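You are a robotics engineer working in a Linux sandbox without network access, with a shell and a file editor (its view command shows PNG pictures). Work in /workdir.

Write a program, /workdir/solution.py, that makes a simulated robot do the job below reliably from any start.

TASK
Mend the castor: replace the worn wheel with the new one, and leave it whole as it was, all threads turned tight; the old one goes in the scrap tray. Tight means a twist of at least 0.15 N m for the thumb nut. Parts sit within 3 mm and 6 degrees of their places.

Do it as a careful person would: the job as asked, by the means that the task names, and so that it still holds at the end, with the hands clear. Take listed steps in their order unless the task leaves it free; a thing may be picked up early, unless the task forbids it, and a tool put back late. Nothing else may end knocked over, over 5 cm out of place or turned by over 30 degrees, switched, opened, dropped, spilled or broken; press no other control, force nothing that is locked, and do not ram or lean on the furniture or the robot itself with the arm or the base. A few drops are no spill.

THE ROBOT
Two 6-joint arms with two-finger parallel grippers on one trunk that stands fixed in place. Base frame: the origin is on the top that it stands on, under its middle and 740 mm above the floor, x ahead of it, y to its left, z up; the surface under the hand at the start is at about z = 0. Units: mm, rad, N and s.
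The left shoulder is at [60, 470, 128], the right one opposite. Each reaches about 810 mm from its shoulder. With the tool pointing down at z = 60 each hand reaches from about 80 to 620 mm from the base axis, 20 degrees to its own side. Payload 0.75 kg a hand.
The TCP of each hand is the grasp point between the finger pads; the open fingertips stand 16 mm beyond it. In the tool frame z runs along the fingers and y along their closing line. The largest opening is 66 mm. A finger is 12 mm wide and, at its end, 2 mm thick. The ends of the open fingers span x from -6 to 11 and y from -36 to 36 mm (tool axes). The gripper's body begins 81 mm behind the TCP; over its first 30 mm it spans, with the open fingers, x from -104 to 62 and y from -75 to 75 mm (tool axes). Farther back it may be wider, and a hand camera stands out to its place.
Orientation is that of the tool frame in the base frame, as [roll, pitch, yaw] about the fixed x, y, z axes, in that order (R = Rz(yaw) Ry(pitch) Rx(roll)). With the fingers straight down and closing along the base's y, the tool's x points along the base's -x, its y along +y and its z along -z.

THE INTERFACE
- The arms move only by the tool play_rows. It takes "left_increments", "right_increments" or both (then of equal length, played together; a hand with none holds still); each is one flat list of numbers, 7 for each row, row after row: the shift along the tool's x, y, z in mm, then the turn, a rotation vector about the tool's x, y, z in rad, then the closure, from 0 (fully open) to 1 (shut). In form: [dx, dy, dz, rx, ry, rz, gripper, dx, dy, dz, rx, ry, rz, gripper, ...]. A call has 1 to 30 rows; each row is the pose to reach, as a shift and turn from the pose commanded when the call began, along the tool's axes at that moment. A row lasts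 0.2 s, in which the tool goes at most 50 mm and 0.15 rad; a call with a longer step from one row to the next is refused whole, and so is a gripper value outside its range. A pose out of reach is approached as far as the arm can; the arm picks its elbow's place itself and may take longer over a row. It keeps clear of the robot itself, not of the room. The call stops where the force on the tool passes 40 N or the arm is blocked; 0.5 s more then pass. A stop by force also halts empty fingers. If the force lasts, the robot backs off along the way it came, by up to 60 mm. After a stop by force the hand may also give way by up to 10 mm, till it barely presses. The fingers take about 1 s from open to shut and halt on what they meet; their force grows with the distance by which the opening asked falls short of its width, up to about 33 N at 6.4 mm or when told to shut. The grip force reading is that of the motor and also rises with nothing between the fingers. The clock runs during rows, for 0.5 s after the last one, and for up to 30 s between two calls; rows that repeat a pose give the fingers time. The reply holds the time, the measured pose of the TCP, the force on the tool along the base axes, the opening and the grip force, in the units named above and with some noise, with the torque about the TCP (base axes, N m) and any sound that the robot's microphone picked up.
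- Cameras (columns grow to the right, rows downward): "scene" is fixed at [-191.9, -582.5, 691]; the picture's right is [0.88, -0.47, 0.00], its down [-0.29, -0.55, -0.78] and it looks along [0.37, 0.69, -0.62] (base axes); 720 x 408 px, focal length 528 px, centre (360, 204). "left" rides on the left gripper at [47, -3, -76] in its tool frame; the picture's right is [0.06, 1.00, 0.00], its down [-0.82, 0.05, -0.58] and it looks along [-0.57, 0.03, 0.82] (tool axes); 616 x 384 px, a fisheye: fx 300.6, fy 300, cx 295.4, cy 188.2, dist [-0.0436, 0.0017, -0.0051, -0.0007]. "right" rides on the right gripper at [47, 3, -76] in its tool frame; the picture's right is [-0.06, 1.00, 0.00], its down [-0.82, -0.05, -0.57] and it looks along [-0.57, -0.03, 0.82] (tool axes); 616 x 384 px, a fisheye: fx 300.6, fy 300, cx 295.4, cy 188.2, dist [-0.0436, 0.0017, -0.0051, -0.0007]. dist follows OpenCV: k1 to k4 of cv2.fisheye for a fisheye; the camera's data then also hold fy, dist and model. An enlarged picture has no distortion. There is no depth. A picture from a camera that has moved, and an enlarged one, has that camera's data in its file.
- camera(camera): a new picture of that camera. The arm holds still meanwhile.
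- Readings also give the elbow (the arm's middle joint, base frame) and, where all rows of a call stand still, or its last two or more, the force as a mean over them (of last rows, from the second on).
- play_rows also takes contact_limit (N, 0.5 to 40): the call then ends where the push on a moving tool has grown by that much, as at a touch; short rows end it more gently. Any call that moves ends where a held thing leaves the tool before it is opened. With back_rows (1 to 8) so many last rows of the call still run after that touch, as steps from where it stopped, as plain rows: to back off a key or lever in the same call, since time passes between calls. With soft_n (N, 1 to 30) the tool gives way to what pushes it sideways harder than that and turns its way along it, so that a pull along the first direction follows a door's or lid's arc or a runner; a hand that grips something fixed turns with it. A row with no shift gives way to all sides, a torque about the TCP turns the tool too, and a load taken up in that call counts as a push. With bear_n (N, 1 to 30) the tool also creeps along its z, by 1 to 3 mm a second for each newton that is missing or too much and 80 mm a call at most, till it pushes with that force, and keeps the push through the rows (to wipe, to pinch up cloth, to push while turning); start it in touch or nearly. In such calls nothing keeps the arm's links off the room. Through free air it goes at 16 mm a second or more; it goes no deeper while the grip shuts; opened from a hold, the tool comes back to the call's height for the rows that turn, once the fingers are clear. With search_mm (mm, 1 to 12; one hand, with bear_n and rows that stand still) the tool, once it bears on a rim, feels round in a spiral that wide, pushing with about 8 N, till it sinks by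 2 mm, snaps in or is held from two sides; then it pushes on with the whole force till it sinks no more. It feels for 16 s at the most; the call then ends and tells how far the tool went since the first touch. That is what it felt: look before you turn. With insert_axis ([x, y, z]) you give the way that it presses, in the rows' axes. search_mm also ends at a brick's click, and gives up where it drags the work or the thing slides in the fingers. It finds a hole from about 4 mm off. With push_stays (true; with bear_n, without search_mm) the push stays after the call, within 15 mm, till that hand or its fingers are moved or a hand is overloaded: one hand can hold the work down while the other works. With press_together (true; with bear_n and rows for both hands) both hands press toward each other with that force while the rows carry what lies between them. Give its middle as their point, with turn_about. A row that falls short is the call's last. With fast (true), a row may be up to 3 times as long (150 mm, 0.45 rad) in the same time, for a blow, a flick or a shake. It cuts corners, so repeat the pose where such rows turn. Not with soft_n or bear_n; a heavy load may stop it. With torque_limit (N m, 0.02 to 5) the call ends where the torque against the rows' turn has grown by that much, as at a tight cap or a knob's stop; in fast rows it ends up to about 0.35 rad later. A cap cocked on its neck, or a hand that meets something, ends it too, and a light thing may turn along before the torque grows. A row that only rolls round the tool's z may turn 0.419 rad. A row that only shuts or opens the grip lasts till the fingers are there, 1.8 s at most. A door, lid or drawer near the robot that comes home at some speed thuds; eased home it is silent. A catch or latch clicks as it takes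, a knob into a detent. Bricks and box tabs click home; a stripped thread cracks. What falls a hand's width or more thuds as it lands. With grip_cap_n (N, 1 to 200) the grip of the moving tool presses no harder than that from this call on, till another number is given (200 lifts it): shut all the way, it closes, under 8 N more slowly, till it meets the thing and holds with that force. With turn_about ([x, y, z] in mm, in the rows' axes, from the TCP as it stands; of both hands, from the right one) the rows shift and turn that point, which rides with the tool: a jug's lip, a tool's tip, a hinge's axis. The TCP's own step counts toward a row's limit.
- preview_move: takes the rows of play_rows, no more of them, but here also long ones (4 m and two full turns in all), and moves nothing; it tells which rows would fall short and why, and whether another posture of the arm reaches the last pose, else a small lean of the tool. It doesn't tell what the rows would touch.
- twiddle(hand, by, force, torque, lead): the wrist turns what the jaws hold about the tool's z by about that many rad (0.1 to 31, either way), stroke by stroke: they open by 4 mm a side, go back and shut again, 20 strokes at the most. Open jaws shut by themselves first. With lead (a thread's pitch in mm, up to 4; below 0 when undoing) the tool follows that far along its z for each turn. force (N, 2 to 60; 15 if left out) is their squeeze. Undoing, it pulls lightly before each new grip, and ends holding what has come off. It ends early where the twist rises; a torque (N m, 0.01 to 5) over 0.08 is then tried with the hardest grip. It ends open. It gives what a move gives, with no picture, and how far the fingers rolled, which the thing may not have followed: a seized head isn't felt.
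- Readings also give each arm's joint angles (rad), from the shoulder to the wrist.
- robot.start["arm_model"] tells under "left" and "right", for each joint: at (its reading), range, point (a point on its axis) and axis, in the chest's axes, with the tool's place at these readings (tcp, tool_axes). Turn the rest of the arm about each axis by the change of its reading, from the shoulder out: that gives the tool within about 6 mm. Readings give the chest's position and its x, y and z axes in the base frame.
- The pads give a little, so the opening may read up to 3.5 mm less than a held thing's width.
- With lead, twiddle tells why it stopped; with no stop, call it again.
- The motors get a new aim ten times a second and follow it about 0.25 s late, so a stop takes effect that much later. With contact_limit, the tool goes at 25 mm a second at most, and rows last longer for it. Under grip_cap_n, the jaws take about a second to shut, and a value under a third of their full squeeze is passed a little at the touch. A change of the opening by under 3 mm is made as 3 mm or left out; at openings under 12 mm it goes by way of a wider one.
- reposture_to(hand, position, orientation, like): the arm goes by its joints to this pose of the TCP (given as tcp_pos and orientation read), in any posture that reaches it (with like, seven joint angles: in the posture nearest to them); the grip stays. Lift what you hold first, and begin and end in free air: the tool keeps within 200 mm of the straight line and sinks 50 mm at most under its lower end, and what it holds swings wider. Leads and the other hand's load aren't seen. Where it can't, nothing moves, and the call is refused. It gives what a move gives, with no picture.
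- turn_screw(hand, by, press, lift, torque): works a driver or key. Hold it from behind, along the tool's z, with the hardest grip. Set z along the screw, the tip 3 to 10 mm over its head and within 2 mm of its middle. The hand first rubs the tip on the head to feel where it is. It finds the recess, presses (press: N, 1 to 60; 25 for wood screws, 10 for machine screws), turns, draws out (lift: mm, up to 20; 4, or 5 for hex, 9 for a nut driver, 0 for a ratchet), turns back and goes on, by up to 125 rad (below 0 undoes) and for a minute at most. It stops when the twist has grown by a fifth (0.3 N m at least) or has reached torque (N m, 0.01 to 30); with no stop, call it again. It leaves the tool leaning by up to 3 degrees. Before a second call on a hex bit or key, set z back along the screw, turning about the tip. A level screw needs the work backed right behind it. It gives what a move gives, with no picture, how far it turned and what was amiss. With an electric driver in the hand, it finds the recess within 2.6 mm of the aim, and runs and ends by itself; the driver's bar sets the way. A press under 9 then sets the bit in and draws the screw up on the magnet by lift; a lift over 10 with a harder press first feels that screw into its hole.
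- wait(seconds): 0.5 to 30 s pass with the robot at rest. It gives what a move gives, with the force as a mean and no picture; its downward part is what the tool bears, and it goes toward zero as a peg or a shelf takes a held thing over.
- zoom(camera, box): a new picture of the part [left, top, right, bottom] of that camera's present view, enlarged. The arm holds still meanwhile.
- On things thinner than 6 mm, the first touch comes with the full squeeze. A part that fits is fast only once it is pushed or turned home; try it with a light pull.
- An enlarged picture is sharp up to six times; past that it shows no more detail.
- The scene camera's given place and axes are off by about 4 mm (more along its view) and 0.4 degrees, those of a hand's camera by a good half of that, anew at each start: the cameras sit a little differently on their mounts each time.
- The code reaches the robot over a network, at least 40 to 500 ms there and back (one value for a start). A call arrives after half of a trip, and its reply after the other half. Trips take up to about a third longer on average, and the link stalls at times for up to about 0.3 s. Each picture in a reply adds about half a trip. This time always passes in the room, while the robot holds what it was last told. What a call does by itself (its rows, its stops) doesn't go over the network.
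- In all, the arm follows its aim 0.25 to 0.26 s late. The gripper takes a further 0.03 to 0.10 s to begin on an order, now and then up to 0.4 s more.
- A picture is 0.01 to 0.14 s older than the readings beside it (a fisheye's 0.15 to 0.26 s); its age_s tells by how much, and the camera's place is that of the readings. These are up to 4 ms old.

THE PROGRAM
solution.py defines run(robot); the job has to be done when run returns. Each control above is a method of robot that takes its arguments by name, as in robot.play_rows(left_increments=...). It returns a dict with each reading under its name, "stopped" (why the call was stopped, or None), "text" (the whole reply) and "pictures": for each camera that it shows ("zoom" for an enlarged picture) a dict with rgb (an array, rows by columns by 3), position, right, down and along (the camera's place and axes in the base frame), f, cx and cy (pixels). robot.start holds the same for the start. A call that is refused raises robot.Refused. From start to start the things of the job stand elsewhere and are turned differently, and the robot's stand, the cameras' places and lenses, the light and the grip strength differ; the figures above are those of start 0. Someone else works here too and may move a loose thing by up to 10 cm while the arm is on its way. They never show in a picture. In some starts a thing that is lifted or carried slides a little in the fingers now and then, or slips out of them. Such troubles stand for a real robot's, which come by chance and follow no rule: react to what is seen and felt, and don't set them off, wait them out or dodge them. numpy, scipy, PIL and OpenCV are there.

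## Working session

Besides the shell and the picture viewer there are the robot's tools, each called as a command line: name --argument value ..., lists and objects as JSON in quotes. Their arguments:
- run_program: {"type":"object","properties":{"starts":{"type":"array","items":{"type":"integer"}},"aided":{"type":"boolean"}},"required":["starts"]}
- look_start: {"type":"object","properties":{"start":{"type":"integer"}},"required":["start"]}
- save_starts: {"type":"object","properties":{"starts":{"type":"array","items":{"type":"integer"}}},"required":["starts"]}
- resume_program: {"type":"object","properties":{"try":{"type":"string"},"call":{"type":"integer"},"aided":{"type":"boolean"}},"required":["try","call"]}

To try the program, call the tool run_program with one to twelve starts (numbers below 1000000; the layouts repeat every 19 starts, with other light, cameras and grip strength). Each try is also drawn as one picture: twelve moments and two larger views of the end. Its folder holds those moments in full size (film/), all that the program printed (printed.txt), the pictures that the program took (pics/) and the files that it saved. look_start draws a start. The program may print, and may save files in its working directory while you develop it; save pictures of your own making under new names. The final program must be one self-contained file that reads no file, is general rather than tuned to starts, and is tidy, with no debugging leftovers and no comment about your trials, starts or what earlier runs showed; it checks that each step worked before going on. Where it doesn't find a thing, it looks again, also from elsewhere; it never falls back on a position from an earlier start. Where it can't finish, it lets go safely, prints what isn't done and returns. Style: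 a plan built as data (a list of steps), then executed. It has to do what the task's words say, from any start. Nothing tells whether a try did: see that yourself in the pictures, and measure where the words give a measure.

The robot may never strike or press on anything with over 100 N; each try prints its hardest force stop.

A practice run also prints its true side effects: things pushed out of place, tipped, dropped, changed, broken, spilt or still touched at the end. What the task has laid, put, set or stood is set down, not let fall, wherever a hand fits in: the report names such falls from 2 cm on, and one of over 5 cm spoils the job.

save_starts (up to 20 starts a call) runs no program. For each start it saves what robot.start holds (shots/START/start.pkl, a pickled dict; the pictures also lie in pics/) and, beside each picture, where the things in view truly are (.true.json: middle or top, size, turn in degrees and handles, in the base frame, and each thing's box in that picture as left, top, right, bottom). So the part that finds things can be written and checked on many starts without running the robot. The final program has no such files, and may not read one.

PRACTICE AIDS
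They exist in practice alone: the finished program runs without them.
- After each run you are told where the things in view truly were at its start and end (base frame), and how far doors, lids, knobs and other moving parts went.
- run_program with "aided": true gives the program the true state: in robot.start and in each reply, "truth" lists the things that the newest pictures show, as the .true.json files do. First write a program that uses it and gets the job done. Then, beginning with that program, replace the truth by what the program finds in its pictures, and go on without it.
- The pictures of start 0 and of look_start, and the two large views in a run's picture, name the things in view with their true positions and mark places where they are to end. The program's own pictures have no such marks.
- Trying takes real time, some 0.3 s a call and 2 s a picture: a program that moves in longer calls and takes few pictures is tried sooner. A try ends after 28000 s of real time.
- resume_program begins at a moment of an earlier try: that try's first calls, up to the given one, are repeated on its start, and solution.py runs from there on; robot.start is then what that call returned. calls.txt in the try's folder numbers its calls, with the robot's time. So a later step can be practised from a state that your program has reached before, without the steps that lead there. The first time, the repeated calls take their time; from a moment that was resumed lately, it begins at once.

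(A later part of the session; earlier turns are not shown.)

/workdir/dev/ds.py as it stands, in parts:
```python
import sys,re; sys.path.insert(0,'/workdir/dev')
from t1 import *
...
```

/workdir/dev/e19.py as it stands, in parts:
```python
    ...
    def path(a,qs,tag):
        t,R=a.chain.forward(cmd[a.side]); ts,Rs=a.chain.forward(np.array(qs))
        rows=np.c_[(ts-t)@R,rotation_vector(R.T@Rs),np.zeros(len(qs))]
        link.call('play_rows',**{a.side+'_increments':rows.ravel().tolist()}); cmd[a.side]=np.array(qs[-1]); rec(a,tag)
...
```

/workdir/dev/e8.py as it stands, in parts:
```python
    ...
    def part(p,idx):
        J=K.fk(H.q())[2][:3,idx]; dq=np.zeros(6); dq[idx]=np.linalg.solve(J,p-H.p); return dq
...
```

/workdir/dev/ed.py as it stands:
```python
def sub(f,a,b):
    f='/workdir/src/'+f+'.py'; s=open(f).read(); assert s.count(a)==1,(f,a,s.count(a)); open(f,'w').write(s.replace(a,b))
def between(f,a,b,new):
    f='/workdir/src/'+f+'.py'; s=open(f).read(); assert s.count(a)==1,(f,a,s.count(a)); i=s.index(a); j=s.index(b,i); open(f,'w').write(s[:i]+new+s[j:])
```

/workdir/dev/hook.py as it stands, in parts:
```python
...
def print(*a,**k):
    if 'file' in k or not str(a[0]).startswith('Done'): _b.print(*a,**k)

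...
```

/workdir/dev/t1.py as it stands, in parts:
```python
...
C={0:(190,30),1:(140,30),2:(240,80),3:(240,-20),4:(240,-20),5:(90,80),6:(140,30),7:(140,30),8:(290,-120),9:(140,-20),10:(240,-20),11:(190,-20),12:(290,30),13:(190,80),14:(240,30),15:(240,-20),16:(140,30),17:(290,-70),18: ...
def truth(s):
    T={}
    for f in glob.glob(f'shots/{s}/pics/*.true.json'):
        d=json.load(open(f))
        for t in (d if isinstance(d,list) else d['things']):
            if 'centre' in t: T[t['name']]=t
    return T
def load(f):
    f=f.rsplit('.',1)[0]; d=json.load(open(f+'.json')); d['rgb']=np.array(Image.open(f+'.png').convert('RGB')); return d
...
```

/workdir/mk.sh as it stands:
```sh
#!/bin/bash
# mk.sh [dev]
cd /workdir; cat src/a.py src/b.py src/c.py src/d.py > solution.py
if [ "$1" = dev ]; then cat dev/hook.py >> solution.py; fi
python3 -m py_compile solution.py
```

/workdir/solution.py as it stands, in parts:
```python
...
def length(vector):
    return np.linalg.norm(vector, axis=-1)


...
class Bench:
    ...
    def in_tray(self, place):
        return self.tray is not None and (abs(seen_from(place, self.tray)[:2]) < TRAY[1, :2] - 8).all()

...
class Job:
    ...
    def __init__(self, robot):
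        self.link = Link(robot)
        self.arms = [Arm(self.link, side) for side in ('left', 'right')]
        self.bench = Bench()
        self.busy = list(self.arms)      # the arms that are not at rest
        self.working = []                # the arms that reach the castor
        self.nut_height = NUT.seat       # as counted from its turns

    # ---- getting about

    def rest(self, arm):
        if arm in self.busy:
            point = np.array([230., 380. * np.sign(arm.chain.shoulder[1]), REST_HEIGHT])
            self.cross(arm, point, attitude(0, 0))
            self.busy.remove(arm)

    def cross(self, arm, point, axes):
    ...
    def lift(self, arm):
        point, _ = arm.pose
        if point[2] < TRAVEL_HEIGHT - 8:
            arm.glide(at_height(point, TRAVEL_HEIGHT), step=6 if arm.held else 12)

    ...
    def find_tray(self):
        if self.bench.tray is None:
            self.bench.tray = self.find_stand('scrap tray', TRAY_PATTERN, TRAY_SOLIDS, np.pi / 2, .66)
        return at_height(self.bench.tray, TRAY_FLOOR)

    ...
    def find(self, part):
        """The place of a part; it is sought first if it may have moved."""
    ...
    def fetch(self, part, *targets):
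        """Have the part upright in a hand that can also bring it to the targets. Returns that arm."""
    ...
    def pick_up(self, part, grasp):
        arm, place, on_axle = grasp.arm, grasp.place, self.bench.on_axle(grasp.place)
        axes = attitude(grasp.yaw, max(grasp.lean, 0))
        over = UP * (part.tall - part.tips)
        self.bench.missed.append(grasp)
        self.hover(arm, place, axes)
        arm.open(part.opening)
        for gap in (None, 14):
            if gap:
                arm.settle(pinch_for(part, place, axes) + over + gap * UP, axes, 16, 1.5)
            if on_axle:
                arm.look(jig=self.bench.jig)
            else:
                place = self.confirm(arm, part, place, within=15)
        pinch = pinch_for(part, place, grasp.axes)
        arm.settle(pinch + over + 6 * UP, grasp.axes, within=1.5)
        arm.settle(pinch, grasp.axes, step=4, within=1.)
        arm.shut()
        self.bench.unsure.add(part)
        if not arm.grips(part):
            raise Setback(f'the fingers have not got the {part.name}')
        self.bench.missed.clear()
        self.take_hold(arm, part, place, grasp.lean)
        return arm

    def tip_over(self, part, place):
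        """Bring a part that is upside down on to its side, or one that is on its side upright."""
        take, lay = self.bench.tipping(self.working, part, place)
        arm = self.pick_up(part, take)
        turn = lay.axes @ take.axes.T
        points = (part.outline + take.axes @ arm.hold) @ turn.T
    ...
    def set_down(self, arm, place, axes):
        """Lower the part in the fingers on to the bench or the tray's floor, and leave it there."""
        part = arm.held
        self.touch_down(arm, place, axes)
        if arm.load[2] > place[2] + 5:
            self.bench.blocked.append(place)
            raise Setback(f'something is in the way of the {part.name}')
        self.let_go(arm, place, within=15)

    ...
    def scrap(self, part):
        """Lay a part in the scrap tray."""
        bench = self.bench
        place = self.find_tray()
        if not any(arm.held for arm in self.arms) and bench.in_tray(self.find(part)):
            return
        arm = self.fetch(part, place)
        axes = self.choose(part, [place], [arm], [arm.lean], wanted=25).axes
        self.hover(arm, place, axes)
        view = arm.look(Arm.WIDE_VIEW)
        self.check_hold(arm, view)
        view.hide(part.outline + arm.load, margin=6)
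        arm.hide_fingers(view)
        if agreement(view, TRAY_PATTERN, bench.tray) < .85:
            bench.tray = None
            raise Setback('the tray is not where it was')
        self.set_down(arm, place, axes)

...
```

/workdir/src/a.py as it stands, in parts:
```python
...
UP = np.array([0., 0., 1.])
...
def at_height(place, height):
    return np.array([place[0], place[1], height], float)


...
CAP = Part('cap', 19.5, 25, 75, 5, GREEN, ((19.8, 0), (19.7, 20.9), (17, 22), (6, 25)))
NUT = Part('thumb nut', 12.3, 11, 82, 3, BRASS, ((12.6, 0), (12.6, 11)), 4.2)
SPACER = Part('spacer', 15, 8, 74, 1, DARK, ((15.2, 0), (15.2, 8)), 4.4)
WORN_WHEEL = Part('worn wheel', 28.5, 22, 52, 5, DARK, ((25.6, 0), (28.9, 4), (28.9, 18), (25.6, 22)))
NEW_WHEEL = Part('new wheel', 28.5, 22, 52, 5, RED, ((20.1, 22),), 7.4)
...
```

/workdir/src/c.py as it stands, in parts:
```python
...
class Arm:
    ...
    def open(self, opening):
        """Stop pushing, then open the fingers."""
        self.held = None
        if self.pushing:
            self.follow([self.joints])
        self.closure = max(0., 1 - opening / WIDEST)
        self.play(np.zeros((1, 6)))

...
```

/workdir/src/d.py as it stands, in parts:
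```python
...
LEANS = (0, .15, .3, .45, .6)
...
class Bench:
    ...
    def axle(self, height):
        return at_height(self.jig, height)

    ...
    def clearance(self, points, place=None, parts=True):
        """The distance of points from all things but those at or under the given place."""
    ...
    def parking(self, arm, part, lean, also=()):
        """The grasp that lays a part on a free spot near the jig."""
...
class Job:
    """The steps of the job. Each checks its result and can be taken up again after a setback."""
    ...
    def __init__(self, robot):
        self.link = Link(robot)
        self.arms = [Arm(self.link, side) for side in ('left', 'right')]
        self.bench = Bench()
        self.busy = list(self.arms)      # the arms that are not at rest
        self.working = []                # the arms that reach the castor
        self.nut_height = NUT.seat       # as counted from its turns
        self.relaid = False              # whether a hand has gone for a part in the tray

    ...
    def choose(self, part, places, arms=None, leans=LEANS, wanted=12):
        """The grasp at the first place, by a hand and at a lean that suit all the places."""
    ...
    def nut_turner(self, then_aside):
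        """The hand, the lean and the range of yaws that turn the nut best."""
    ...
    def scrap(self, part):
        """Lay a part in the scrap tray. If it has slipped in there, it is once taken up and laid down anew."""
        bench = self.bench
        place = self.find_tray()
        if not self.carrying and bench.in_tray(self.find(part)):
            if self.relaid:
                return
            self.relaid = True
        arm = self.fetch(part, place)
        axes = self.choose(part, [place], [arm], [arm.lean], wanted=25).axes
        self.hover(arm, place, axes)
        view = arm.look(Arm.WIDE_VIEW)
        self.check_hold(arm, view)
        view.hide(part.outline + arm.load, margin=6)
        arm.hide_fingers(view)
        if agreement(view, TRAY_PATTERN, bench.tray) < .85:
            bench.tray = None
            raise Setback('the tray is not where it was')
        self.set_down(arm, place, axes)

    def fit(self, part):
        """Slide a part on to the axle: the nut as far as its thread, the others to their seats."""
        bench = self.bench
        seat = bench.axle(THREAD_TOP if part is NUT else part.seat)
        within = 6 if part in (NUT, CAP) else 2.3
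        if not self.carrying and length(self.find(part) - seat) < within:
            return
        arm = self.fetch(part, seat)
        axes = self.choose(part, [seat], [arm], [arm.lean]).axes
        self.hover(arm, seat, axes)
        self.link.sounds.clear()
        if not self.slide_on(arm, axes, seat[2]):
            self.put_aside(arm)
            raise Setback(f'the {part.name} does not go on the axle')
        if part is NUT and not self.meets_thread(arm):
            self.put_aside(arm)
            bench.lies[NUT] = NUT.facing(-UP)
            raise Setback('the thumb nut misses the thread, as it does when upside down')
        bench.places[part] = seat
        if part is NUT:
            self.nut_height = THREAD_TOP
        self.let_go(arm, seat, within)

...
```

```bash
cd /workdir; cat > dev/t9.py <<'E'
import sys; sys.path.insert(0,'dev')
from t1 import *
from multiprocessing import Pool
class R: pass
def one(s):
    rng=np.random.default_rng(s)
    st=pickle.load(open(f'shots/{s}/start.pkl','rb')); T=truth(s); r=R(); r.start=st; J=Job(r); J.working=J.arms; B=J.bench
    B.jig=np.array([*C[s],0.]); B.tray=B.jig+[0,-240,0]
    L=T.get('leaflet',{'centre':[375,-41],'yaw':-81}); a=np.radians(L['yaw']+90); B.leaflet=np.array([L['centre'][0]-96.5*np.cos(a),L['centre'][1]-96.5*np.sin(a),a])
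    B.places={p:B.axle(p.seat) for p in (CAP,NUT,SPACER,WORN_WHEEL)}; B.places[NEW_WHEEL]=at_height(T['new wheel']['centre'],0); J.busy=[J.arms[1]]
    for p in (CAP,NUT,SPACER):
        if p is NUT: A,ln,y=J.nut_turner(True)
        else: x=J.choose(p,[B.places[p],None]); A,ln=x.arm,x.lean
        J.busy=[A]; B.unsure={p}; B.places[p]=B.parking(A,p,ln).place; B.unsure=set()
    B.places[WORN_WHEEL]=at_height(B.tray,4); out=[]
    for p in (NEW_WHEEL,SPACER,NUT,CAP):
        home=B.places[p]; n=0
        while n<25:
            a=rng.uniform(0,7); q=home+rng.uniform(30,100)*np.array([np.cos(a),np.sin(a),0]); B.unsure={p}
            if B.clearance(q+3*UP)<p.radius+10: continue
            n+=1; B.places[p]=q; ok=[]
            for leans in (LEANS,LEANS+(.75,),LEANS+(.75,.9)):
                try: J.choose(p,[q,B.axle(p.seat)],leans=leans); ok.append(1)
                except Setback: ok.append(0)
                if ok[-1]: ok+=[1]*(3-len(ok)); break
            out.append((s,p.name,q,ok))
        B.places[p]=B.axle(p.seat); B.unsure=set()
    return out
if __name__=='__main__':
    O=sum(Pool(4).map(one,range(19)),[])
    for n in ('new wheel','spacer','thumb nut','cap'): print(n,1-np.mean([o[3] for o in O if o[1]==n],0))
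    for s in range(19): print(s,[(o[1][:3],*np.int32(o[2][:2]).tolist(),sum(o[3])) for o in O if o[0]==s and not o[3][0]][:12])
E
nproc; time python3 dev/t9.py
```

```text
2
new wheel [0.04 0.03 0.03]
spacer [0.01 0.01 0.01]
thumb nut [0. 0. 0.]
cap [0. 0. 0.]
0 []
1 [('cap', 22, 104, 2), ('cap', -6, 153, 2)]
2 []
3 []
4 []
5 []
6 []
7 [('new', -15, 194, 2), ('new', 5, 158, 2), ('new', -32, 89, 0), ('new', -62, 104, 0), ('new', -13, 100, 0), ('new', 5, 131, 0), ('new', -50, 79, 0), ('new', -52, 79, 0), ('new', -27, 157, 0), ('new', 5, 147, 2), ('new', -15, 118, 0), ('new', -3, 127, 0)]
8 []
9 [('spa', 46, -120, 0), ('spa', 47, -94, 0), ('spa', 64, -68, 0), ('spa', 52, -80, 0), ('spa', 46, -99, 0)]
10 []
11 []
12 []
13 []
14 []
15 []
16 []
17 []
18 []
real	1m28.686s
user	2m48.924s
sys	0m0.793s
```

```bash
cd /workdir; ./mk.sh dev; rm -rf src_v3; cp -r src src_v3
```

```text
(no output)
```

run_program --starts '[119,120,121,122,123,124,125,126,127,128,129,130]' --aided true

```text
start 119: the program ran to its end; ended at 942 s after 457 calls; force stops 0; side effects: none; picture: runs/040_start119/film.png
truly, at the start (base frame, mm): new wheel middle [177.0, 293.0, 11.0], turned -165.0 degrees; hub cap middle [90.0, 80.0, 87.0], turned -90.0 degrees; worn wheel middle [90.0, 80.0, 63.0], turned -90.0 degrees; scrap tray top [90.0, -160.0, 4.0], turned -90.0 degrees
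truly, at the end (base frame, mm): new wheel middle [90.0, 79.0, 63.0], turned -164.0 degrees; hub cap middle [90.0, 80.0, 87.0], turned -90.0 degrees; worn wheel middle [94.0, -162.0, 15.0], turned -74.0 degrees; scrap tray top [90.0, -160.0, 4.0], turned -90.0 degrees; scrap tray middle [90.0, -160.0, 20.0], turned -90.0 degrees; leaflet middle [375.0, -41.0, 133.0], turned -81.0 degrees
The thumb nut has taken a twist of 0.35 N m
calls 457 robot time 942.5 real 451

start 120: the program ran to its end; ended at 895 s after 404 calls; force stops 0; side effects: none; picture: runs/040_start120/film.png
truly, at the start (base frame, mm): new wheel middle [124.0, 211.0, 11.0], turned 132.0 degrees; hub cap middle [140.0, 30.0, 87.0], turned -90.0 degrees; worn wheel middle [140.0, 30.0, 63.0], turned -90.0 degrees; scrap tray top [140.0, -210.0, 4.0], turned -90.0 degrees; leaflet middle [444.0, 54.0, 133.0], turned -84.0 degrees; scrap tray middle [140.0, -210.0, 20.0], turned -90.0 degrees
truly, at the end (base frame, mm): new wheel middle [140.0, 30.0, 63.0], turned 131.0 degrees; hub cap middle [140.0, 30.0, 89.0], turned -74.0 degrees; worn wheel middle [144.0, -206.0, 15.0], turned -85.0 degrees; scrap tray top [140.0, -210.0, 4.0], turned -90.0 degrees; scrap tray middle [140.0, -210.0, 20.0], turned -90.0 degrees; leaflet middle [444.0, 54.0, 133.0], turned -84.0 degrees
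The thumb nut has taken a twist of 0.41 N m
calls 404 robot time 894.5 real 439

start 121: the program ran to its end; ended at 842 s after 405 calls; force stops 0; side effects: none; picture: runs/040_start121/film.png
truly, at the start (base frame, mm): new wheel middle [31.0, 116.0, 11.0], turned -52.0 degrees; hub cap middle [140.0, 30.0, 87.0], turned -90.0 degrees; worn wheel middle [140.0, 30.0, 63.0], turned -90.0 degrees; scrap tray top [140.0, -210.0, 4.0], turned -90.0 degrees; leaflet middle [383.0, 57.0, 133.0], turned -83.0 degrees; scrap tray middle [140.0, -210.0, 20.0], turned -90.0 degrees
truly, at the end (base frame, mm): new wheel middle [140.0, 30.0, 63.0], turned -78.0 degrees; hub cap middle [140.0, 30.0, 87.0], turned -91.0 degrees; worn wheel middle [141.0, -204.0, 15.0], turned -90.0 degrees; scrap tray top [140.0, -210.0, 4.0], turned -90.0 degrees; scrap tray middle [140.0, -210.0, 20.0], turned -90.0 degrees; leaflet middle [383.0, 57.0, 133.0], turned -83.0 degrees
The thumb nut has taken a twist of 0.38 N m
calls 405 robot time 842.2 real 403

start 122: the program ran to its end; ended at 582 s after 323 calls; force stops 0; side effects: none; picture: runs/040_start122/film.png
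truly, at the start (base frame, mm): new wheel middle [256.0, 67.0, 11.0], turned 143.0 degrees; hub cap middle [290.0, -120.0, 87.0], turned -90.0 degrees; worn wheel middle [290.0, -120.0, 63.0], turned -90.0 degrees; scrap tray top [290.0, -360.0, 4.0], turned -90.0 degrees; scrap tray middle [290.0, -360.0, 20.0], turned -90.0 degrees; leaflet middle [568.0, -109.0, 133.0], turned -86.0 degrees
truly, at the end (base frame, mm): new wheel middle [290.0, -119.0, 63.0], turned -131.0 degrees; hub cap middle [290.0, -120.0, 87.0], turned -72.0 degrees; worn wheel middle [292.0, -358.0, 15.0], turned -90.0 degrees; scrap tray top [290.0, -360.0, 4.0], turned -90.0 degrees; scrap tray middle [290.0, -360.0, 20.0], turned -90.0 degrees
The thumb nut has taken a twist of 0.30 N m
calls 323 robot time 582.1 real 296

start 123: the program ran to its end; ended at 909 s after 427 calls; force stops 0; side effects: none; picture: runs/040_start123/film.png
truly, at the start (base frame, mm): new wheel middle [128.0, 192.0, 11.0], turned 171.0 degrees; hub cap middle [140.0, -20.0, 87.0], turned -90.0 degrees; worn wheel middle [140.0, -20.0, 63.0], turned -90.0 degrees; scrap tray top [140.0, -260.0, 4.0], turned -90.0 degrees; leaflet middle [388.0, -59.0, 133.0], turned -83.0 degrees; scrap tray middle [140.0, -260.0, 20.0], turned -90.0 degrees
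truly, at the end (base frame, mm): new wheel middle [140.0, -20.0, 63.0], turned 172.0 degrees; hub cap middle [140.0, -20.0, 87.0], turned -100.0 degrees; worn wheel middle [145.0, -259.0, 15.0], turned -90.0 degrees; scrap tray top [140.0, -260.0, 4.0], turned -90.0 degrees; scrap tray middle [140.0, -260.0, 20.0], turned -90.0 degrees; leaflet middle [388.0, -59.0, 133.0], turned -83.0 degrees
The thumb nut has taken a twist of 0.43 N m
calls 427 robot time 909.3 real 427

start 124: the program ran to its end; ended at 679 s after 382 calls; force stops 0; side effects: none; picture: runs/040_start124/film.png
truly, at the start (base frame, mm): new wheel middle [196.0, 232.0, 11.0], turned -168.0 degrees; hub cap middle [240.0, -20.0, 87.0], turned -90.0 degrees; worn wheel middle [240.0, -20.0, 63.0], turned -90.0 degrees; scrap tray top [240.0, -260.0, 4.0], turned -90.0 degrees; scrap tray middle [240.0, -260.0, 20.0], turned -90.0 degrees; leaflet middle [561.0, -37.0, 133.0], turned -92.0 degrees
truly, at the end (base frame, mm): new wheel middle [241.0, -20.0, 63.0], turned -168.0 degrees; hub cap middle [240.0, -20.0, 89.0], turned -77.0 degrees; worn wheel middle [246.0, -259.0, 15.0], turned -86.0 degrees; scrap tray top [240.0, -260.0, 4.0], turned -90.0 degrees; scrap tray middle [240.0, -260.0, 20.0], turned -90.0 degrees
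Setback (fit the spacer): the spacer is not in view
The thumb nut has taken a twist of 0.43 N m
calls 382 robot time 678.9 real 336

start 125: the program ran to its end; ended at 690 s after 363 calls; force stops 0; side effects: none; picture: runs/040_start125/film.png
truly, at the start (base frame, mm): new wheel middle [193.0, 264.0, 11.0], turned 133.0 degrees; hub cap middle [190.0, -20.0, 87.0], turned -90.0 degrees; worn wheel middle [190.0, -20.0, 63.0], turned -90.0 degrees; scrap tray top [190.0, -260.0, 4.0], turned -90.0 degrees; leaflet middle [459.0, 33.0, 133.0], turned -94.0 degrees; scrap tray middle [190.0, -260.0, 20.0], turned -90.0 degrees
truly, at the end (base frame, mm): new wheel middle [190.0, -20.0, 63.0], turned 133.0 degrees; hub cap middle [190.0, -20.0, 87.0], turned -91.0 degrees; worn wheel middle [193.0, -257.0, 15.0], turned -89.0 degrees; scrap tray top [190.0, -260.0, 4.0], turned -90.0 degrees; scrap tray middle [190.0, -260.0, 20.0], turned -90.0 degrees
The thumb nut has taken a twist of 0.47 N m
calls 363 robot time 690.1 real 345

start 126: the program ran to its end; ended at 614 s after 320 calls; force stops 0; side effects: none; picture: runs/040_start126/film.png
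truly, at the start (base frame, mm): new wheel middle [324.0, 258.0, 11.0], turned 136.0 degrees; hub cap middle [290.0, 30.0, 87.0], turned -90.0 degrees; worn wheel middle [290.0, 30.0, 63.0], turned -90.0 degrees; scrap tray top [290.0, -210.0, 4.0], turned -90.0 degrees; leaflet middle [519.0, 116.0, 133.0], turned -86.0 degrees; scrap tray middle [290.0, -210.0, 20.0], turned -90.0 degrees
truly, at the end (base frame, mm): new wheel middle [290.0, 30.0, 63.0], turned 131.0 degrees; hub cap middle [290.0, 30.0, 87.0], turned -91.0 degrees; worn wheel middle [288.0, -210.0, 15.0], turned 74.0 degrees; scrap tray top [290.0, -210.0, 4.0], turned -90.0 degrees; scrap tray middle [290.0, -210.0, 20.0], turned -90.0 degrees
The thumb nut has taken a twist of 0.43 N m
calls 320 robot time 613.7 real 300

start 127: the program ran to its end; ended at 713 s after 349 calls; force stops 0; side effects: none; picture: runs/040_start127/film.png
truly, at the start (base frame, mm): new wheel middle [230.0, 228.0, 11.0], turned -11.0 degrees; hub cap middle [190.0, 80.0, 87.0], turned -90.0 degrees; worn wheel middle [190.0, 80.0, 63.0], turned -90.0 degrees; scrap tray top [190.0, -160.0, 4.0], turned -90.0 degrees; leaflet middle [435.0, 183.0, 133.0], turned -75.0 degrees
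truly, at the end (base frame, mm): new wheel middle [190.0, 80.0, 63.0], turned -10.0 degrees; hub cap middle [190.0, 80.0, 89.0], turned -107.0 degrees; worn wheel middle [190.0, -160.0, 15.0], turned -56.0 degrees; scrap tray top [190.0, -160.0, 4.0], turned -90.0 degrees; leaflet middle [435.0, 183.0, 133.0], turned -75.0 degrees; scrap tray middle [190.0, -160.0, 20.0], turned -90.0 degrees
Setback (take off the cap): something is in the way of the cap
The thumb nut has taken a twist of 0.47 N m
calls 349 robot time 712.7 real 334

start 128: the program ran to its end; ended at 716 s after 350 calls; force stops 0; side effects: none; picture: runs/040_start128/film.png
truly, at the start (base frame, mm): new wheel middle [278.0, -69.0, 11.0], turned -64.0 degrees; hub cap middle [240.0, 30.0, 87.0], turned -90.0 degrees; worn wheel middle [240.0, 30.0, 63.0], turned -90.0 degrees; scrap tray top [240.0, -210.0, 4.0], turned -90.0 degrees; scrap tray middle [240.0, -210.0, 20.0], turned -90.0 degrees; leaflet middle [527.0, -64.0, 133.0], turned -99.0 degrees
truly, at the end (base frame, mm): new wheel middle [240.0, 30.0, 63.0], turned -115.0 degrees; hub cap middle [240.0, 30.0, 89.0], turned -90.0 degrees; worn wheel middle [243.0, -206.0, 15.0], turned -90.0 degrees; scrap tray top [240.0, -210.0, 4.0], turned -90.0 degrees; scrap tray middle [240.0, -210.0, 20.0], turned -90.0 degrees
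The thumb nut has taken a twist of 0.43 N m
calls 350 robot time 716.1 real 349

start 129: the program ran to its end; ended at 624 s after 370 calls; force stops 0; side effects: none; picture: runs/040_start129/film.png
truly, at the start (base frame, mm): new wheel middle [364.0, 126.0, 11.0], turned 131.0 degrees; hub cap middle [240.0, -20.0, 87.0], turned -90.0 degrees; worn wheel middle [240.0, -20.0, 63.0], turned -90.0 degrees; scrap tray top [240.0, -260.0, 4.0], turned -90.0 degrees; scrap tray middle [240.0, -260.0, 20.0], turned -90.0 degrees; leaflet middle [551.0, -58.0, 133.0], turned -94.0 degrees
truly, at the end (base frame, mm): new wheel middle [240.0, -20.0, 63.0], turned 131.0 degrees; hub cap middle [240.0, -20.0, 89.0], turned -98.0 degrees; worn wheel middle [233.0, -258.0, 15.0], turned -95.0 degrees; scrap tray top [240.0, -260.0, 4.0], turned -90.0 degrees; scrap tray middle [240.0, -260.0, 20.0], turned -90.0 degrees
Setback (put the thumb nut on the axle): the thumb nut is no longer in the fingers
The thumb nut has taken a twist of 0.31 N m
Setback (put the cap on): the cap is not where it was expected
calls 370 robot time 624.0 real 320

start 130: the program ran to its end; ended at 980 s after 467 calls; force stops 0; side effects: none; picture: runs/040_start130/film.png
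truly, at the start (base frame, mm): new wheel middle [229.0, 224.0, 11.0], turned 57.0 degrees; hub cap middle [140.0, 30.0, 87.0], turned -90.0 degrees; worn wheel middle [140.0, 30.0, 63.0], turned -90.0 degrees; scrap tray top [140.0, -210.0, 4.0], turned -90.0 degrees; leaflet middle [448.0, -3.0, 133.0], turned -93.0 degrees; scrap tray middle [140.0, -210.0, 20.0], turned -90.0 degrees
truly, at the end (base frame, mm): new wheel middle [141.0, 30.0, 63.0], turned 55.0 degrees; hub cap middle [140.0, 30.0, 87.0], turned -92.0 degrees; worn wheel middle [143.0, -212.0, 15.0], turned -73.0 degrees; scrap tray top [140.0, -210.0, 4.0], turned -90.0 degrees; scrap tray middle [140.0, -210.0, 20.0], turned -90.0 degrees
The thumb nut has taken a twist of 0.40 N m
calls 467 robot time 980.2 real 463
```

```bash
cd /workdir; python3 dev/audit.py 040 | cut -c1-220; grep -B7 -A12 "in the way" runs/040_start127/log.txt | grep -v "align\|zoom" | cut -c1-220; grep -B5 -A8 "no longer" runs/040_start129/log.txt | grep -v "align\|zoom" | cut -c1-200; grep -h -A3 "meets_thread.glide" runs/040_*/log.txt | grep "fit thumb\|glide" | sed 's/.*F\[/F[/; s/ *fit thumb nut from//' | cut -c1-90 | paste - -
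```

```text
040_start119 rel 0 0 0 4 51 74 90 76 | T0.30 nut 82 cap 0,0,75,0 Fmax 22 {'pop': 1, 'snap': 1} align>=0.26 feel 1 ['37:put_aside', '197:set_down']
040_start120 rel 0 0 0 4 51 74 90 76 | T0.41 nut 82 cap 0,0,76,0 Fmax 22 {'pop': 1, 'snap': 1} align>=0.42 feel 1 ['155:put_aside', '174:set_down']
040_start121 rel 0 0 0 4 52 74 90 76 | T0.41 nut 82 cap 0,0,75,0 Fmax 20 {'pop': 1, 'snap': 1} align>=0.31 feel 1 ['33:put_aside', '145:put_aside', '168:set_down']
040_start122 rel 0 0 0 4 52 74 90 76 | T0.31 nut 82 cap 0,0,75,0 Fmax 25 {'pop': 1, 'snap': 1} align>=0.35 feel 2 ['114:put_aside', '132:set_down']
040_start123 rel 0 0 0 4 51 74 90 76 | T0.42 nut 82 cap 0,0,75,0 Fmax 24 {'pop': 1, 'snap': 1} align>=0.42 feel 1 
040_start124 rel 0 0 0 4 52 74 90 76 | T0.44 nut 82 cap 0,0,76,0 Fmax 20 {'pop': 1, 'snap': 1} align>=0.43 feel 1 ['132:put_aside', '152:set_down']
040_start125 rel 0 0 0 4 52 76 90 76 | T0.50 nut 82 cap 0,0,75,0 Fmax 20 {'pop': 1, 'snap': 1} align>=0.35 feel 1 ['125:put_aside', '146:set_down']
040_start126 rel 0 0 0 4 52 74 90 76 | T0.43 nut 82 cap 0,0,75,0 Fmax 20 {'pop': 1, 'snap': 1} align>=0.35 feel 2 ['97:put_aside', '115:put_aside']
040_start127 rel 0 0 0 4 52 74 90 76 | T0.48 nut 82 cap 0,0,76,0 Fmax 28 {'pop': 1, 'snap': 1} align>=0.40 feel 0 ['37:put_aside', '43:put_aside']
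040_start128 rel 0 0 0 4 52 74 90 76 | T0.44 nut 82 cap 0,0,76,0 Fmax 20 {'pop': 1, 'snap': 1} align>=0.42 feel 3 ['128:put_aside']
040_start129 rel 0 0 0 4 53 74 90 76 | T0.31 nut 82 cap 0,0,76,0 Fmax 20 {'pop': 1, 'snap': 1} align>=0.43 feel 1 ['119:put_aside', '140:set_down', '218:fetch']
040_start130 rel 0 0 0 4 51 74 90 76 | T0.41 nut 82 cap 0,0,75,0 Fmax 23 {'pop': 1, 'snap': 1} align>=0.45 feel 1 
32 64s l fetch.pick_up.shut n1 [ 0.1  0.1 83.5] y-0.00 t0.5 F[ 1 -3  5] T0.01 w38.9
33 67s l fetch.pick_up.take_hold.lift.glide n12 [  0.7   1.4 135.8] y0.00 t0.5 F[ 1 -1 -3] T-0.02 w38.9 load[  0.8   1.4 127.4] true[1 1 127 t1 y-90] |heard: pop
34 71s l put_aside.hover.cross n16 [-73.  174.9 137.7] y-0.01 t0.8 F[ 2 -4  1] T-0.04 w37.6 load[-73.  174.8 129.2] true[-69 176 128 t1 y-78]
     fit cap from [-73.  174.8 129.2] to [-72.8 175.  127.9] tilt -1.2 sup 1.00 [((-69), (176), 128, 1)]
36 75s l put_aside.set_down.touch_down.glide n9 [-76.5 173.8  57.8] y0.00 t0.2 F[ 0 -1  2] T0.03 w37.0 load[-76.1 174.1  48.1] true[-72 175 43 t0 y-72]
37 78s l put_aside.set_down.touch_down.glide n14 [-76.1 174.6  14.9] y-0.00 t0.2 F[0 0 3] T0.00 w37.0 load[-75.7 174.8   5.2] true[-72 176 0 t0 y-72] STOP 13 (left hand): the force on the tool changed by as much as was a
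!!!!! something is in the way of the cap
38 81s l lift.glide n12 [-76.3 177.4  76.4] y0.00 t0.8 F[ 0 -2 -4] T-0.04 w37.0 load[-75.9 177.8  66.6] true[-72 179 61 t1 y-72]
39 85s l lift.glide n12 [-76.8 176.9 134.5] y0.00 t0.8 F[ 1 -1 -2] T0.02 w37.0 load[-76.4 177.3 124.8] true[-72 179 119 t1 y-72]
40 89s l put_aside.hover.cross n14 [ 23.9 272.4 135. ] y-0.89 t0.6 F[ 3 -2  1] T-0.01 w37.0 load[ 24.3 272.2 125.3] true[30 272 120 t0 y-123]
     fit cap from [ 24.3 272.2 125.3] to [ 23.5 271.8 119.7] tilt -1.1 sup 0.81 [((30), (272), 120, 0)]
42 92s l put_aside.set_down.touch_down.glide n9 [ 25.9 275.7  63.4] y-0.91 t0.2 F[0 0 2] T0.05 w37.0 load[ 25.7 274.9  48. ] true[32 275 48 t0 y-124]
43 96s l put_aside.set_down.touch_down.glide n14 [ 26.1 275.2  15. ] y-0.90 t0.3 F[0 1 5] T-0.01 w37.0 load[ 26.  274.5  -0.4] true[32 275 0 t0 y-124] STOP 14 (left hand): the force on the tool changed by as much as was 
44 97s l put_aside.set_down.let_go.open n2 [ 26.1 275.1  15. ] y-0.90 t0.3 F[0 0 3] T-0.03 w37.0
45 98s l put_aside.set_down.let_go.open n1 [ 26.1 275.1  15. ] y-0.90 t0.3 F[0 0 1] T-0.06 w55.0
46 102s l put_aside.set_down.let_go.lift.glide n13 [ 24.7 276.4 133.6] y-0.90 t0.3 F[ 1  0 -3] T0.00 w55.0
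     fit cap from [ 25. 275.   0.] to [ 25.9 274.4   0.4] tilt 0.7 sup 0.86 [((32), (275), 0, 0)]
     fit thumb nut from [-73.1 174.3   0.9] to [-73.8 173.9   0.6] tilt 0.9 sup 0.99 [((-73), (175), 0, 0)]
215 376s l fetch.pick_up.settle.glide n5 [-73.7 173.7  22.3] y0.00 t0.1 F[0 0 2] T-0.05 w40.5
216 378s l fetch.pick_up.settle.glide n7 [-74.1 173.6   8.8] y-0.00 t0.2 F[ 1 -2  3] T0.06 w40.5
217 379s l fetch.pick_up.shut n1 [-74.5 173.5   8.3] y-0.00 t0.1 F[0 0 6] T-0.05 w23.7
218 381s l fetch.pick_up.take_hold.lift.glide n13 [-74.6 173.9  40.3] y-0.00 t0.2 F[ 0 -1  0] T0.01 w0.0 load[-73.9 173.9  32.6] true[-74 175 0 t0 y-72] STOP 7 (left hand): the held thing left the too
!!!!! the thumb nut is no longer in the fingers
219 382s l open n1 [-74.5 173.8  40.2] y-0.00 t0.3 F[ 1 -2  0] T0.01 w16.0
220 385s l lift.glide n11 [-74.8 174.3 132.8] y0.01 t0.4 F[ 1 -1 -4] T-0.01 w16.0
     fit thumb nut from [-73.2 174.2   0. ] to [-73.6 174.    0.1] tilt -0.2 sup 0.86 [((-74), (175), 0, 0)]
     sight thumb nut [-73.6 174.    0.1] top [0. 0. 1.]
222 387s l fetch.pick_up.hover.cross n6 [-73.5 173.8 136.1] y-0.01 t0.0 F[ 1 -3 -1] T0.01 w16.0
223 388s l fetch.pick_up.open n1 [-73.  172.9 136.7] y-0.01 t0.4 F[ 1 -4 -1] T0.00 w41.0
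F[ 2  6 18] T0.09 w24.6 load[-0.1 -0.2 89.8] true[0 0 90 t0 y-96]	 [-0.1 -0.1 89.8] to [ 0.1 -0.  89.8] tilt 0.2 sup 1.00 [((0), (0), 90, 0)]
F[ 0  0 16] T0.02 w24.4 load[-0.1 -0.2 89.6] true[0 0 90 t0 y8]	 [-0.2 -0.3 89.8] to [-0.2 -0.  90. ] tilt -0.7 sup 0.89 [((0), (0), 90, 0)]
F[ 0  2 16] T-0.04 w24.1 load[-0.2 -0.  90. ] true[0 0 90 t0 y-149]	 [-0.5  0.2 89.8] to [-0.3 -0.  89.6] tilt -0.1 sup 0.87 [((0), (0), 90, 0)]
F[-3 -3 19] T-0.04 w24.8 load[-0.3  0.2 89.8] true[0 0 90 t0 y-119]	 [-0.2  0.1 90. ] to [-0.4  0.  89.9] tilt 0.1 sup 0.98 [((0), (0), 90, 0)]
F[-1 -3 16] T-0.05 w24.3 load[-0.1  0.2 89.4] true[0 0 90 t0 y173]	 [ 0.3  0.4 89.3] to [-0.1  0.1 89.6] tilt -0.8 sup 0.89 [((0), (0), 90, 0)]
F[-1  1 14] T0.04 w23.8 load[-0.3  0.1 89.4] true[0 0 90 t0 y-73]	 [-0.5  0.3 89.6] to [-0.4  0.  89.5] tilt -0.4 sup 1.00 [((0), (0), 90, 0)]
F[ 1  1 16] T0.00 w23.8 load[ 0.2  0.  89.1] true[0 0 90 t0 y-142]	 [ 0.2 -0.1 89.1] to [ 0.2  0.1 89.1] tilt -1.2 sup 0.90 [((0), (0), 90, 0)]
F[-2  1 17] T0.02 w24.8 load[-0.5  0.  89.8] true[0 0 90 t0 y-55]	 [-0.8  0.2 89.7] to [-0.5  0.1 90. ] tilt 0.1 sup 1.00 [((0), (0), 90, 0)]
F[-3  6 22] T-0.00 w24.8 load[-0.5 -0.1 89.6] true[0 0 90 t0 y-21]	 [-0.5  0.  89.6] to [-0.5  0.1 89.9] tilt -0.1 sup 1.00 [((0), (0), 90, 0)]
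F[ 0 -1 16] T0.00 w23.8 load[-0.5 -0.3 90.1] true[0 0 90 t0 y179]	 [-0.6 -0.5 90.1] to [-0.3  0.1 89.6] tilt -0.5 sup 1.00 [((0), (0), 90, 0)]
F[-1  1 18] T0.00 w23.8 load[-0.4 -0.5 89.8] true[0 0 90 t0 y-71]	 [-0.3 -0.4 90. ] to [-0.3 -0.3 89.7] tilt -0.1 sup 0.99 [((0), (0), 90, 0)]
F[ 1  4 18] T0.06 w24.0 load[-0.2 -0.2 90.7] true[0 0 90 t0 y-142]	 [-0.1 -0.1 90.8] to [-0.1 -0.  90.7] tilt -1.1 sup 1.00 [((0), (0), 90, 0)]
```

```bash
cd /workdir; cat > /tmp/e13.py <<'E'
import sys; sys.path.insert(0,'/workdir/dev')
from ed import *
between('d','''        self.relaid = False''','''    # ---- getting about''','''        self.taken = set()               # the parts that were taken up and have not been set down since

    @property
    def carrying(self):
        return [arm.held for arm in self.arms if arm.held]

''')
between('d','''        """Lay a part in the scrap tray. If''','''        arm = self.fetch(part, place)''','''        """Lay a part in the scrap tray."""
        bench = self.bench
        place = self.find_tray()
        if self.may_stay(part) and bench.in_tray(self.find(part)):
            return
''')
sub('d','if not self.carrying and length(self.find','if self.may_stay(part) and length(self.find')
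sub('d','''        self.bench.unsure.add(part)
        self.lift(arm)

    def check_hold''','''        self.bench.unsure.add(part)
        self.taken.add(part)
        self.lift(arm)

    def may_stay(self, part):
        """Whether a part may be left where it lies. After a slip a hand goes for it once, wherever it fell."""
        slipped = part in self.taken and part not in self.carrying
        if slipped:
            self.taken.discard(part)
        return not (slipped or self.carrying)

    def check_hold''')
sub('d','''        part = arm.held
        arm.open(part.opening)
        self.lift(arm)
        self.confirm''','''        part = arm.held
        arm.open(part.opening)
        self.taken.discard(part)
        self.lift(arm)
        self.confirm''')
E
python3 /tmp/e13.py; grep -l "tray is not where" runs/*/printed.txt | head; ./mk.sh; awk 'length>120{print FILENAME":"FNR": "length}' solution.py; python3 -m pyflakes solution.py 2>&1 | head; wc solution.py; sed -n '/^class Bench/,/^class Job/p' solution.py
```

```text
runs/033_start113/printed.txt
python3.13: No module named pyflakes
 1662  8949 75799 solution.py
class Bench:
    """Where things are, and how a hand can get at them."""

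    def __init__(self):
        self.jig = self.tray = self.leaflet = None
        self.places = {}         # where each part was last
        self.lies = {}           # each part as it lay there
        self.unsure = set()      # the parts that may have left that place
        self.blocked = []        # the spots where a hand has met something
        self.missed = []         # the grasps that have not worked

    def axle(self, height):
        return at_height(self.jig, height)

    def on_axle(self, place):
        return apart(place, self.jig) < 8

    def in_tray(self, place):
        return self.tray is not None and (abs(seen_from(place, self.tray)[:2]) < TRAY[1, :2] - 8).all()

    def on_plate(self, place):
        return box_distance(seen_from(at_height(place, 1), self.jig), *PLATE) < 0

    def clearance(self, points, place=None, parts=True):
        """The distance of points from all things but those at or under the given place."""
        own = seen_from(points, self.jig)
        posts = ROBOT_POSTS + [(self.jig, 29, NEW_WHEEL.seat), (self.jig, 4, AXLE_TOP)]
        posts += [(bolt, 6, 10) for bolt in placed(np.c_[BOLTS, np.zeros(len(BOLTS))], self.jig)]
        posts += [(where, part.radius, where[2] + part.height)
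                  for part, where in self.places.items() if parts and part not in self.unsure]
        distances = [post_distance(points, *post) for post in posts
                     if place is None or apart(post[0], place) > 10]
        distances += [box_distance(own, *PILLAR), box_distance(own, *STEM),
                      leaflet_distance(points, self.leaflet)]
        if self.tray is not None:
            distances.append(tray_distance(points, self.tray, place is not None and self.in_tray(place)))
        if place is None or not self.on_plate(place):
            distances.append(box_distance(own, *PLATE))
        return np.min(distances, 0)

    def room(self, arm, part, place, axes):
        """For each attitude of the hand: the mm that it has to spare, in reach and clearance, at a part."""
        pinch = pinch_for(part, place, axes)
        above = np.maximum(pinch, [-np.inf, -np.inf, TRAVEL_HEIGHT])
        return np.min([arm.solve(pinch, axes)[1], arm.solve(above, axes)[1],
                       self.clearance(hand_points(part.opening, pinch, axes), place).min(-1)], 0)

    def grasp(self, arm, part, place, lean, wanted=12, yaws=YAWS, also=()):
        """The best yaw for a part at a place. Its cost is infinite where the hand has no room.

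        It needs room at the lean from which it looks at the part too, and at those given in also.
        """
        room = np.min([self.room(arm, part, place, attitude(yaws, each))
                       for each in {lean, max(lean, 0), *also}], 0)
        costs = np.where(room < 0, np.inf, 25 * abs(lean) + 2 * abs(yaws) + 2 * np.maximum(0, wanted - room))
        for missed in self.missed:
            if missed.arm is arm and length(missed.place - place) < 10:
                costs += 15 * (abs(wrapped(yaws - missed.yaw)) < .5)
        return Grasp(arm, place, lean, yaws[costs.argmin()], costs.min())

    def parking(self, arm, part, lean, also=()):
        """The grasp that lays a part on a free spot near the jig."""
        spots = self.axle(0) + grid(np.arange(-200, 251, 25), np.arange(-350, 351, 25), [0])
        gaps = [self.clearance(spots + 3 * UP)]
        gaps += [apart(spots, place) - other.radius - 20 for other, place in self.places.items() if other != part]
        gaps += [apart(spots, place) - 60 for place in self.blocked]
        gap = np.min(gaps, 0) - part.radius
        costs = .1 * apart(spots, self.jig) + np.maximum(0, 40 - gap)
        axes = attitude(np.arange(-3, 3, .3), lean)
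        reach = arm.solve(spots[:, None] + 20 * UP, axes)[1].max(1)
        usable = np.nonzero((spots[:, 0] > 70) & (gap > 15) & (reach > 5))[0]
        best = Grasp(arm, None, lean, 0, np.inf)
        for index in usable[np.argsort(costs[usable])]:
            if costs[index] + 25 * abs(lean) > best.cost:
                break
            grasp = self.grasp(arm, part, spots[index], lean, wanted=20, also=also)
            grasp.cost += costs[index]
            best = min(best, grasp, key=lambda option: option.cost)
        return best

    def tipping(self, arms, part, place):
        """Grasps that take a part which is not upright and lay it down so that it tips a quarter turn.

        Where there is no room for that, they only bring it to a spot that has room.
        """
        tips = SIDE_TIPS if part.on_side else UPSIDE_DOWN_TIPS
        options = []
        for arm in arms:
            for lean, turn in tips + [(lean, 0) for lean in LEANS]:
                along = wrapped(np.arctan2(part.top[1], part.top[0]) + np.pi * np.array([turn > 0]))
                take = self.grasp(arm, part, place, lean, yaws=along if part.on_side and turn else YAWS)
                options.append((take.cost + 40 * abs(lean + turn) + 200 * (turn == 0), take, turn))
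        for cost, take, turn in sorted(options, key=lambda option: option[0]):
            if cost < np.inf:
                next_leans = () if part.on_side and turn else (take.lean,) if turn else (tips[0][0], -tips[0][0])
                lay = self.parking(take.arm, part, take.lean + turn, also=next_leans)
                if lay.cost < np.inf:
                    return take, lay
        raise Setback(f'no hand has room to turn the {part.name} over')

    def strokes(self, arm, lean):
        """The widest range of yaws through which this hand can turn the nut."""
        yaws = np.arange(-62, 63) * .08
        good = self.room(arm, NUT, self.axle(NUT.seat), attitude(yaws, lean)) > 3
        runs = [run for run in np.split(yaws[good], np.nonzero(np.diff(yaws[good]) > .1)[0] + 1) if len(run)]
        if not runs:
            return 0., 0.
        run = max(runs, key=lambda run: min(np.ptp(run), 4.4) - .01 * abs(run).min())
        half = min(np.ptp(run), 4.4) / 2
        middle = np.clip(0, run[0] + half, run[-1] - half)
        return middle - half, middle + half

    def note(self, view, part, place):
        """Note where and how a part lies. Only the cap shows which of its faces is up."""
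        if part == CAP and not part.on_side:
            part = CAP.facing(-UP if shows_hollow(view, place) else UP)
        self.places[part], self.lies[part] = place, part
        self.unsure.discard(part)

    def sight(self, view, part):
        """Seek a part all over a picture. Returns whether it shows."""
        def in_view(place):
            return ((WORK_AREA[0] < place[:2]).all() and (place[:2] < WORK_AREA[1]).all()
                    and leaflet_distance(np.linspace(view.position, place, 100), self.leaflet).min() > 0)

        def free(place):
            """Only the dark parts can be mistaken for others, or for their shadows."""
            return in_view(place) and self.clearance(place + UP * 12, parts=part.colour is DARK) > part.radius / 3

        supports = [(0, lambda place: free(place) and not self.on_plate(place) and not self.in_tray(place)),
                    (TRAY_FLOOR, self.in_tray),
                    (PLATE[1, 2], lambda place: free(place) and self.on_plate(place))]
        supports += [(height, lambda place: apart(place, self.jig) < WORN_WHEEL.radius)
                     for height in {part.seat, part.seat + 8, SPACER.seat, AXLE_TOP}]
        self.unsure.add(part)
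        expected = np.array(self.lies.get(part, part).top)
        flat = part.facing(UP if expected[2] > -.1 else -UP)
        fits = [(fit, lying) for fit, lying in sightings(view, flat, supports)
                if fit.support > (.8 if lying.on_side else .72)]
        if fits:
            fit, lying = max(fits, key=lambda pair: pair[0].support + .04 * expected @ pair[1].top)
            self.note(view, lying, fit.values[:3])
        return bool(fits)


def agreement(view, pattern, stand):
    """The share of a pattern's points in view that show what they should."""
    right = []
    for points, colour, weight in pattern:
        pixels = view.project(placed(points, stand))
        right += list((looked_up(view.mask(colour), pixels[view.shows(pixels)]) > .5) == (weight > 0))
    return np.mean(right) if right else 1.


# ---------------------------------------------------------------------------- the job

class Job:
```

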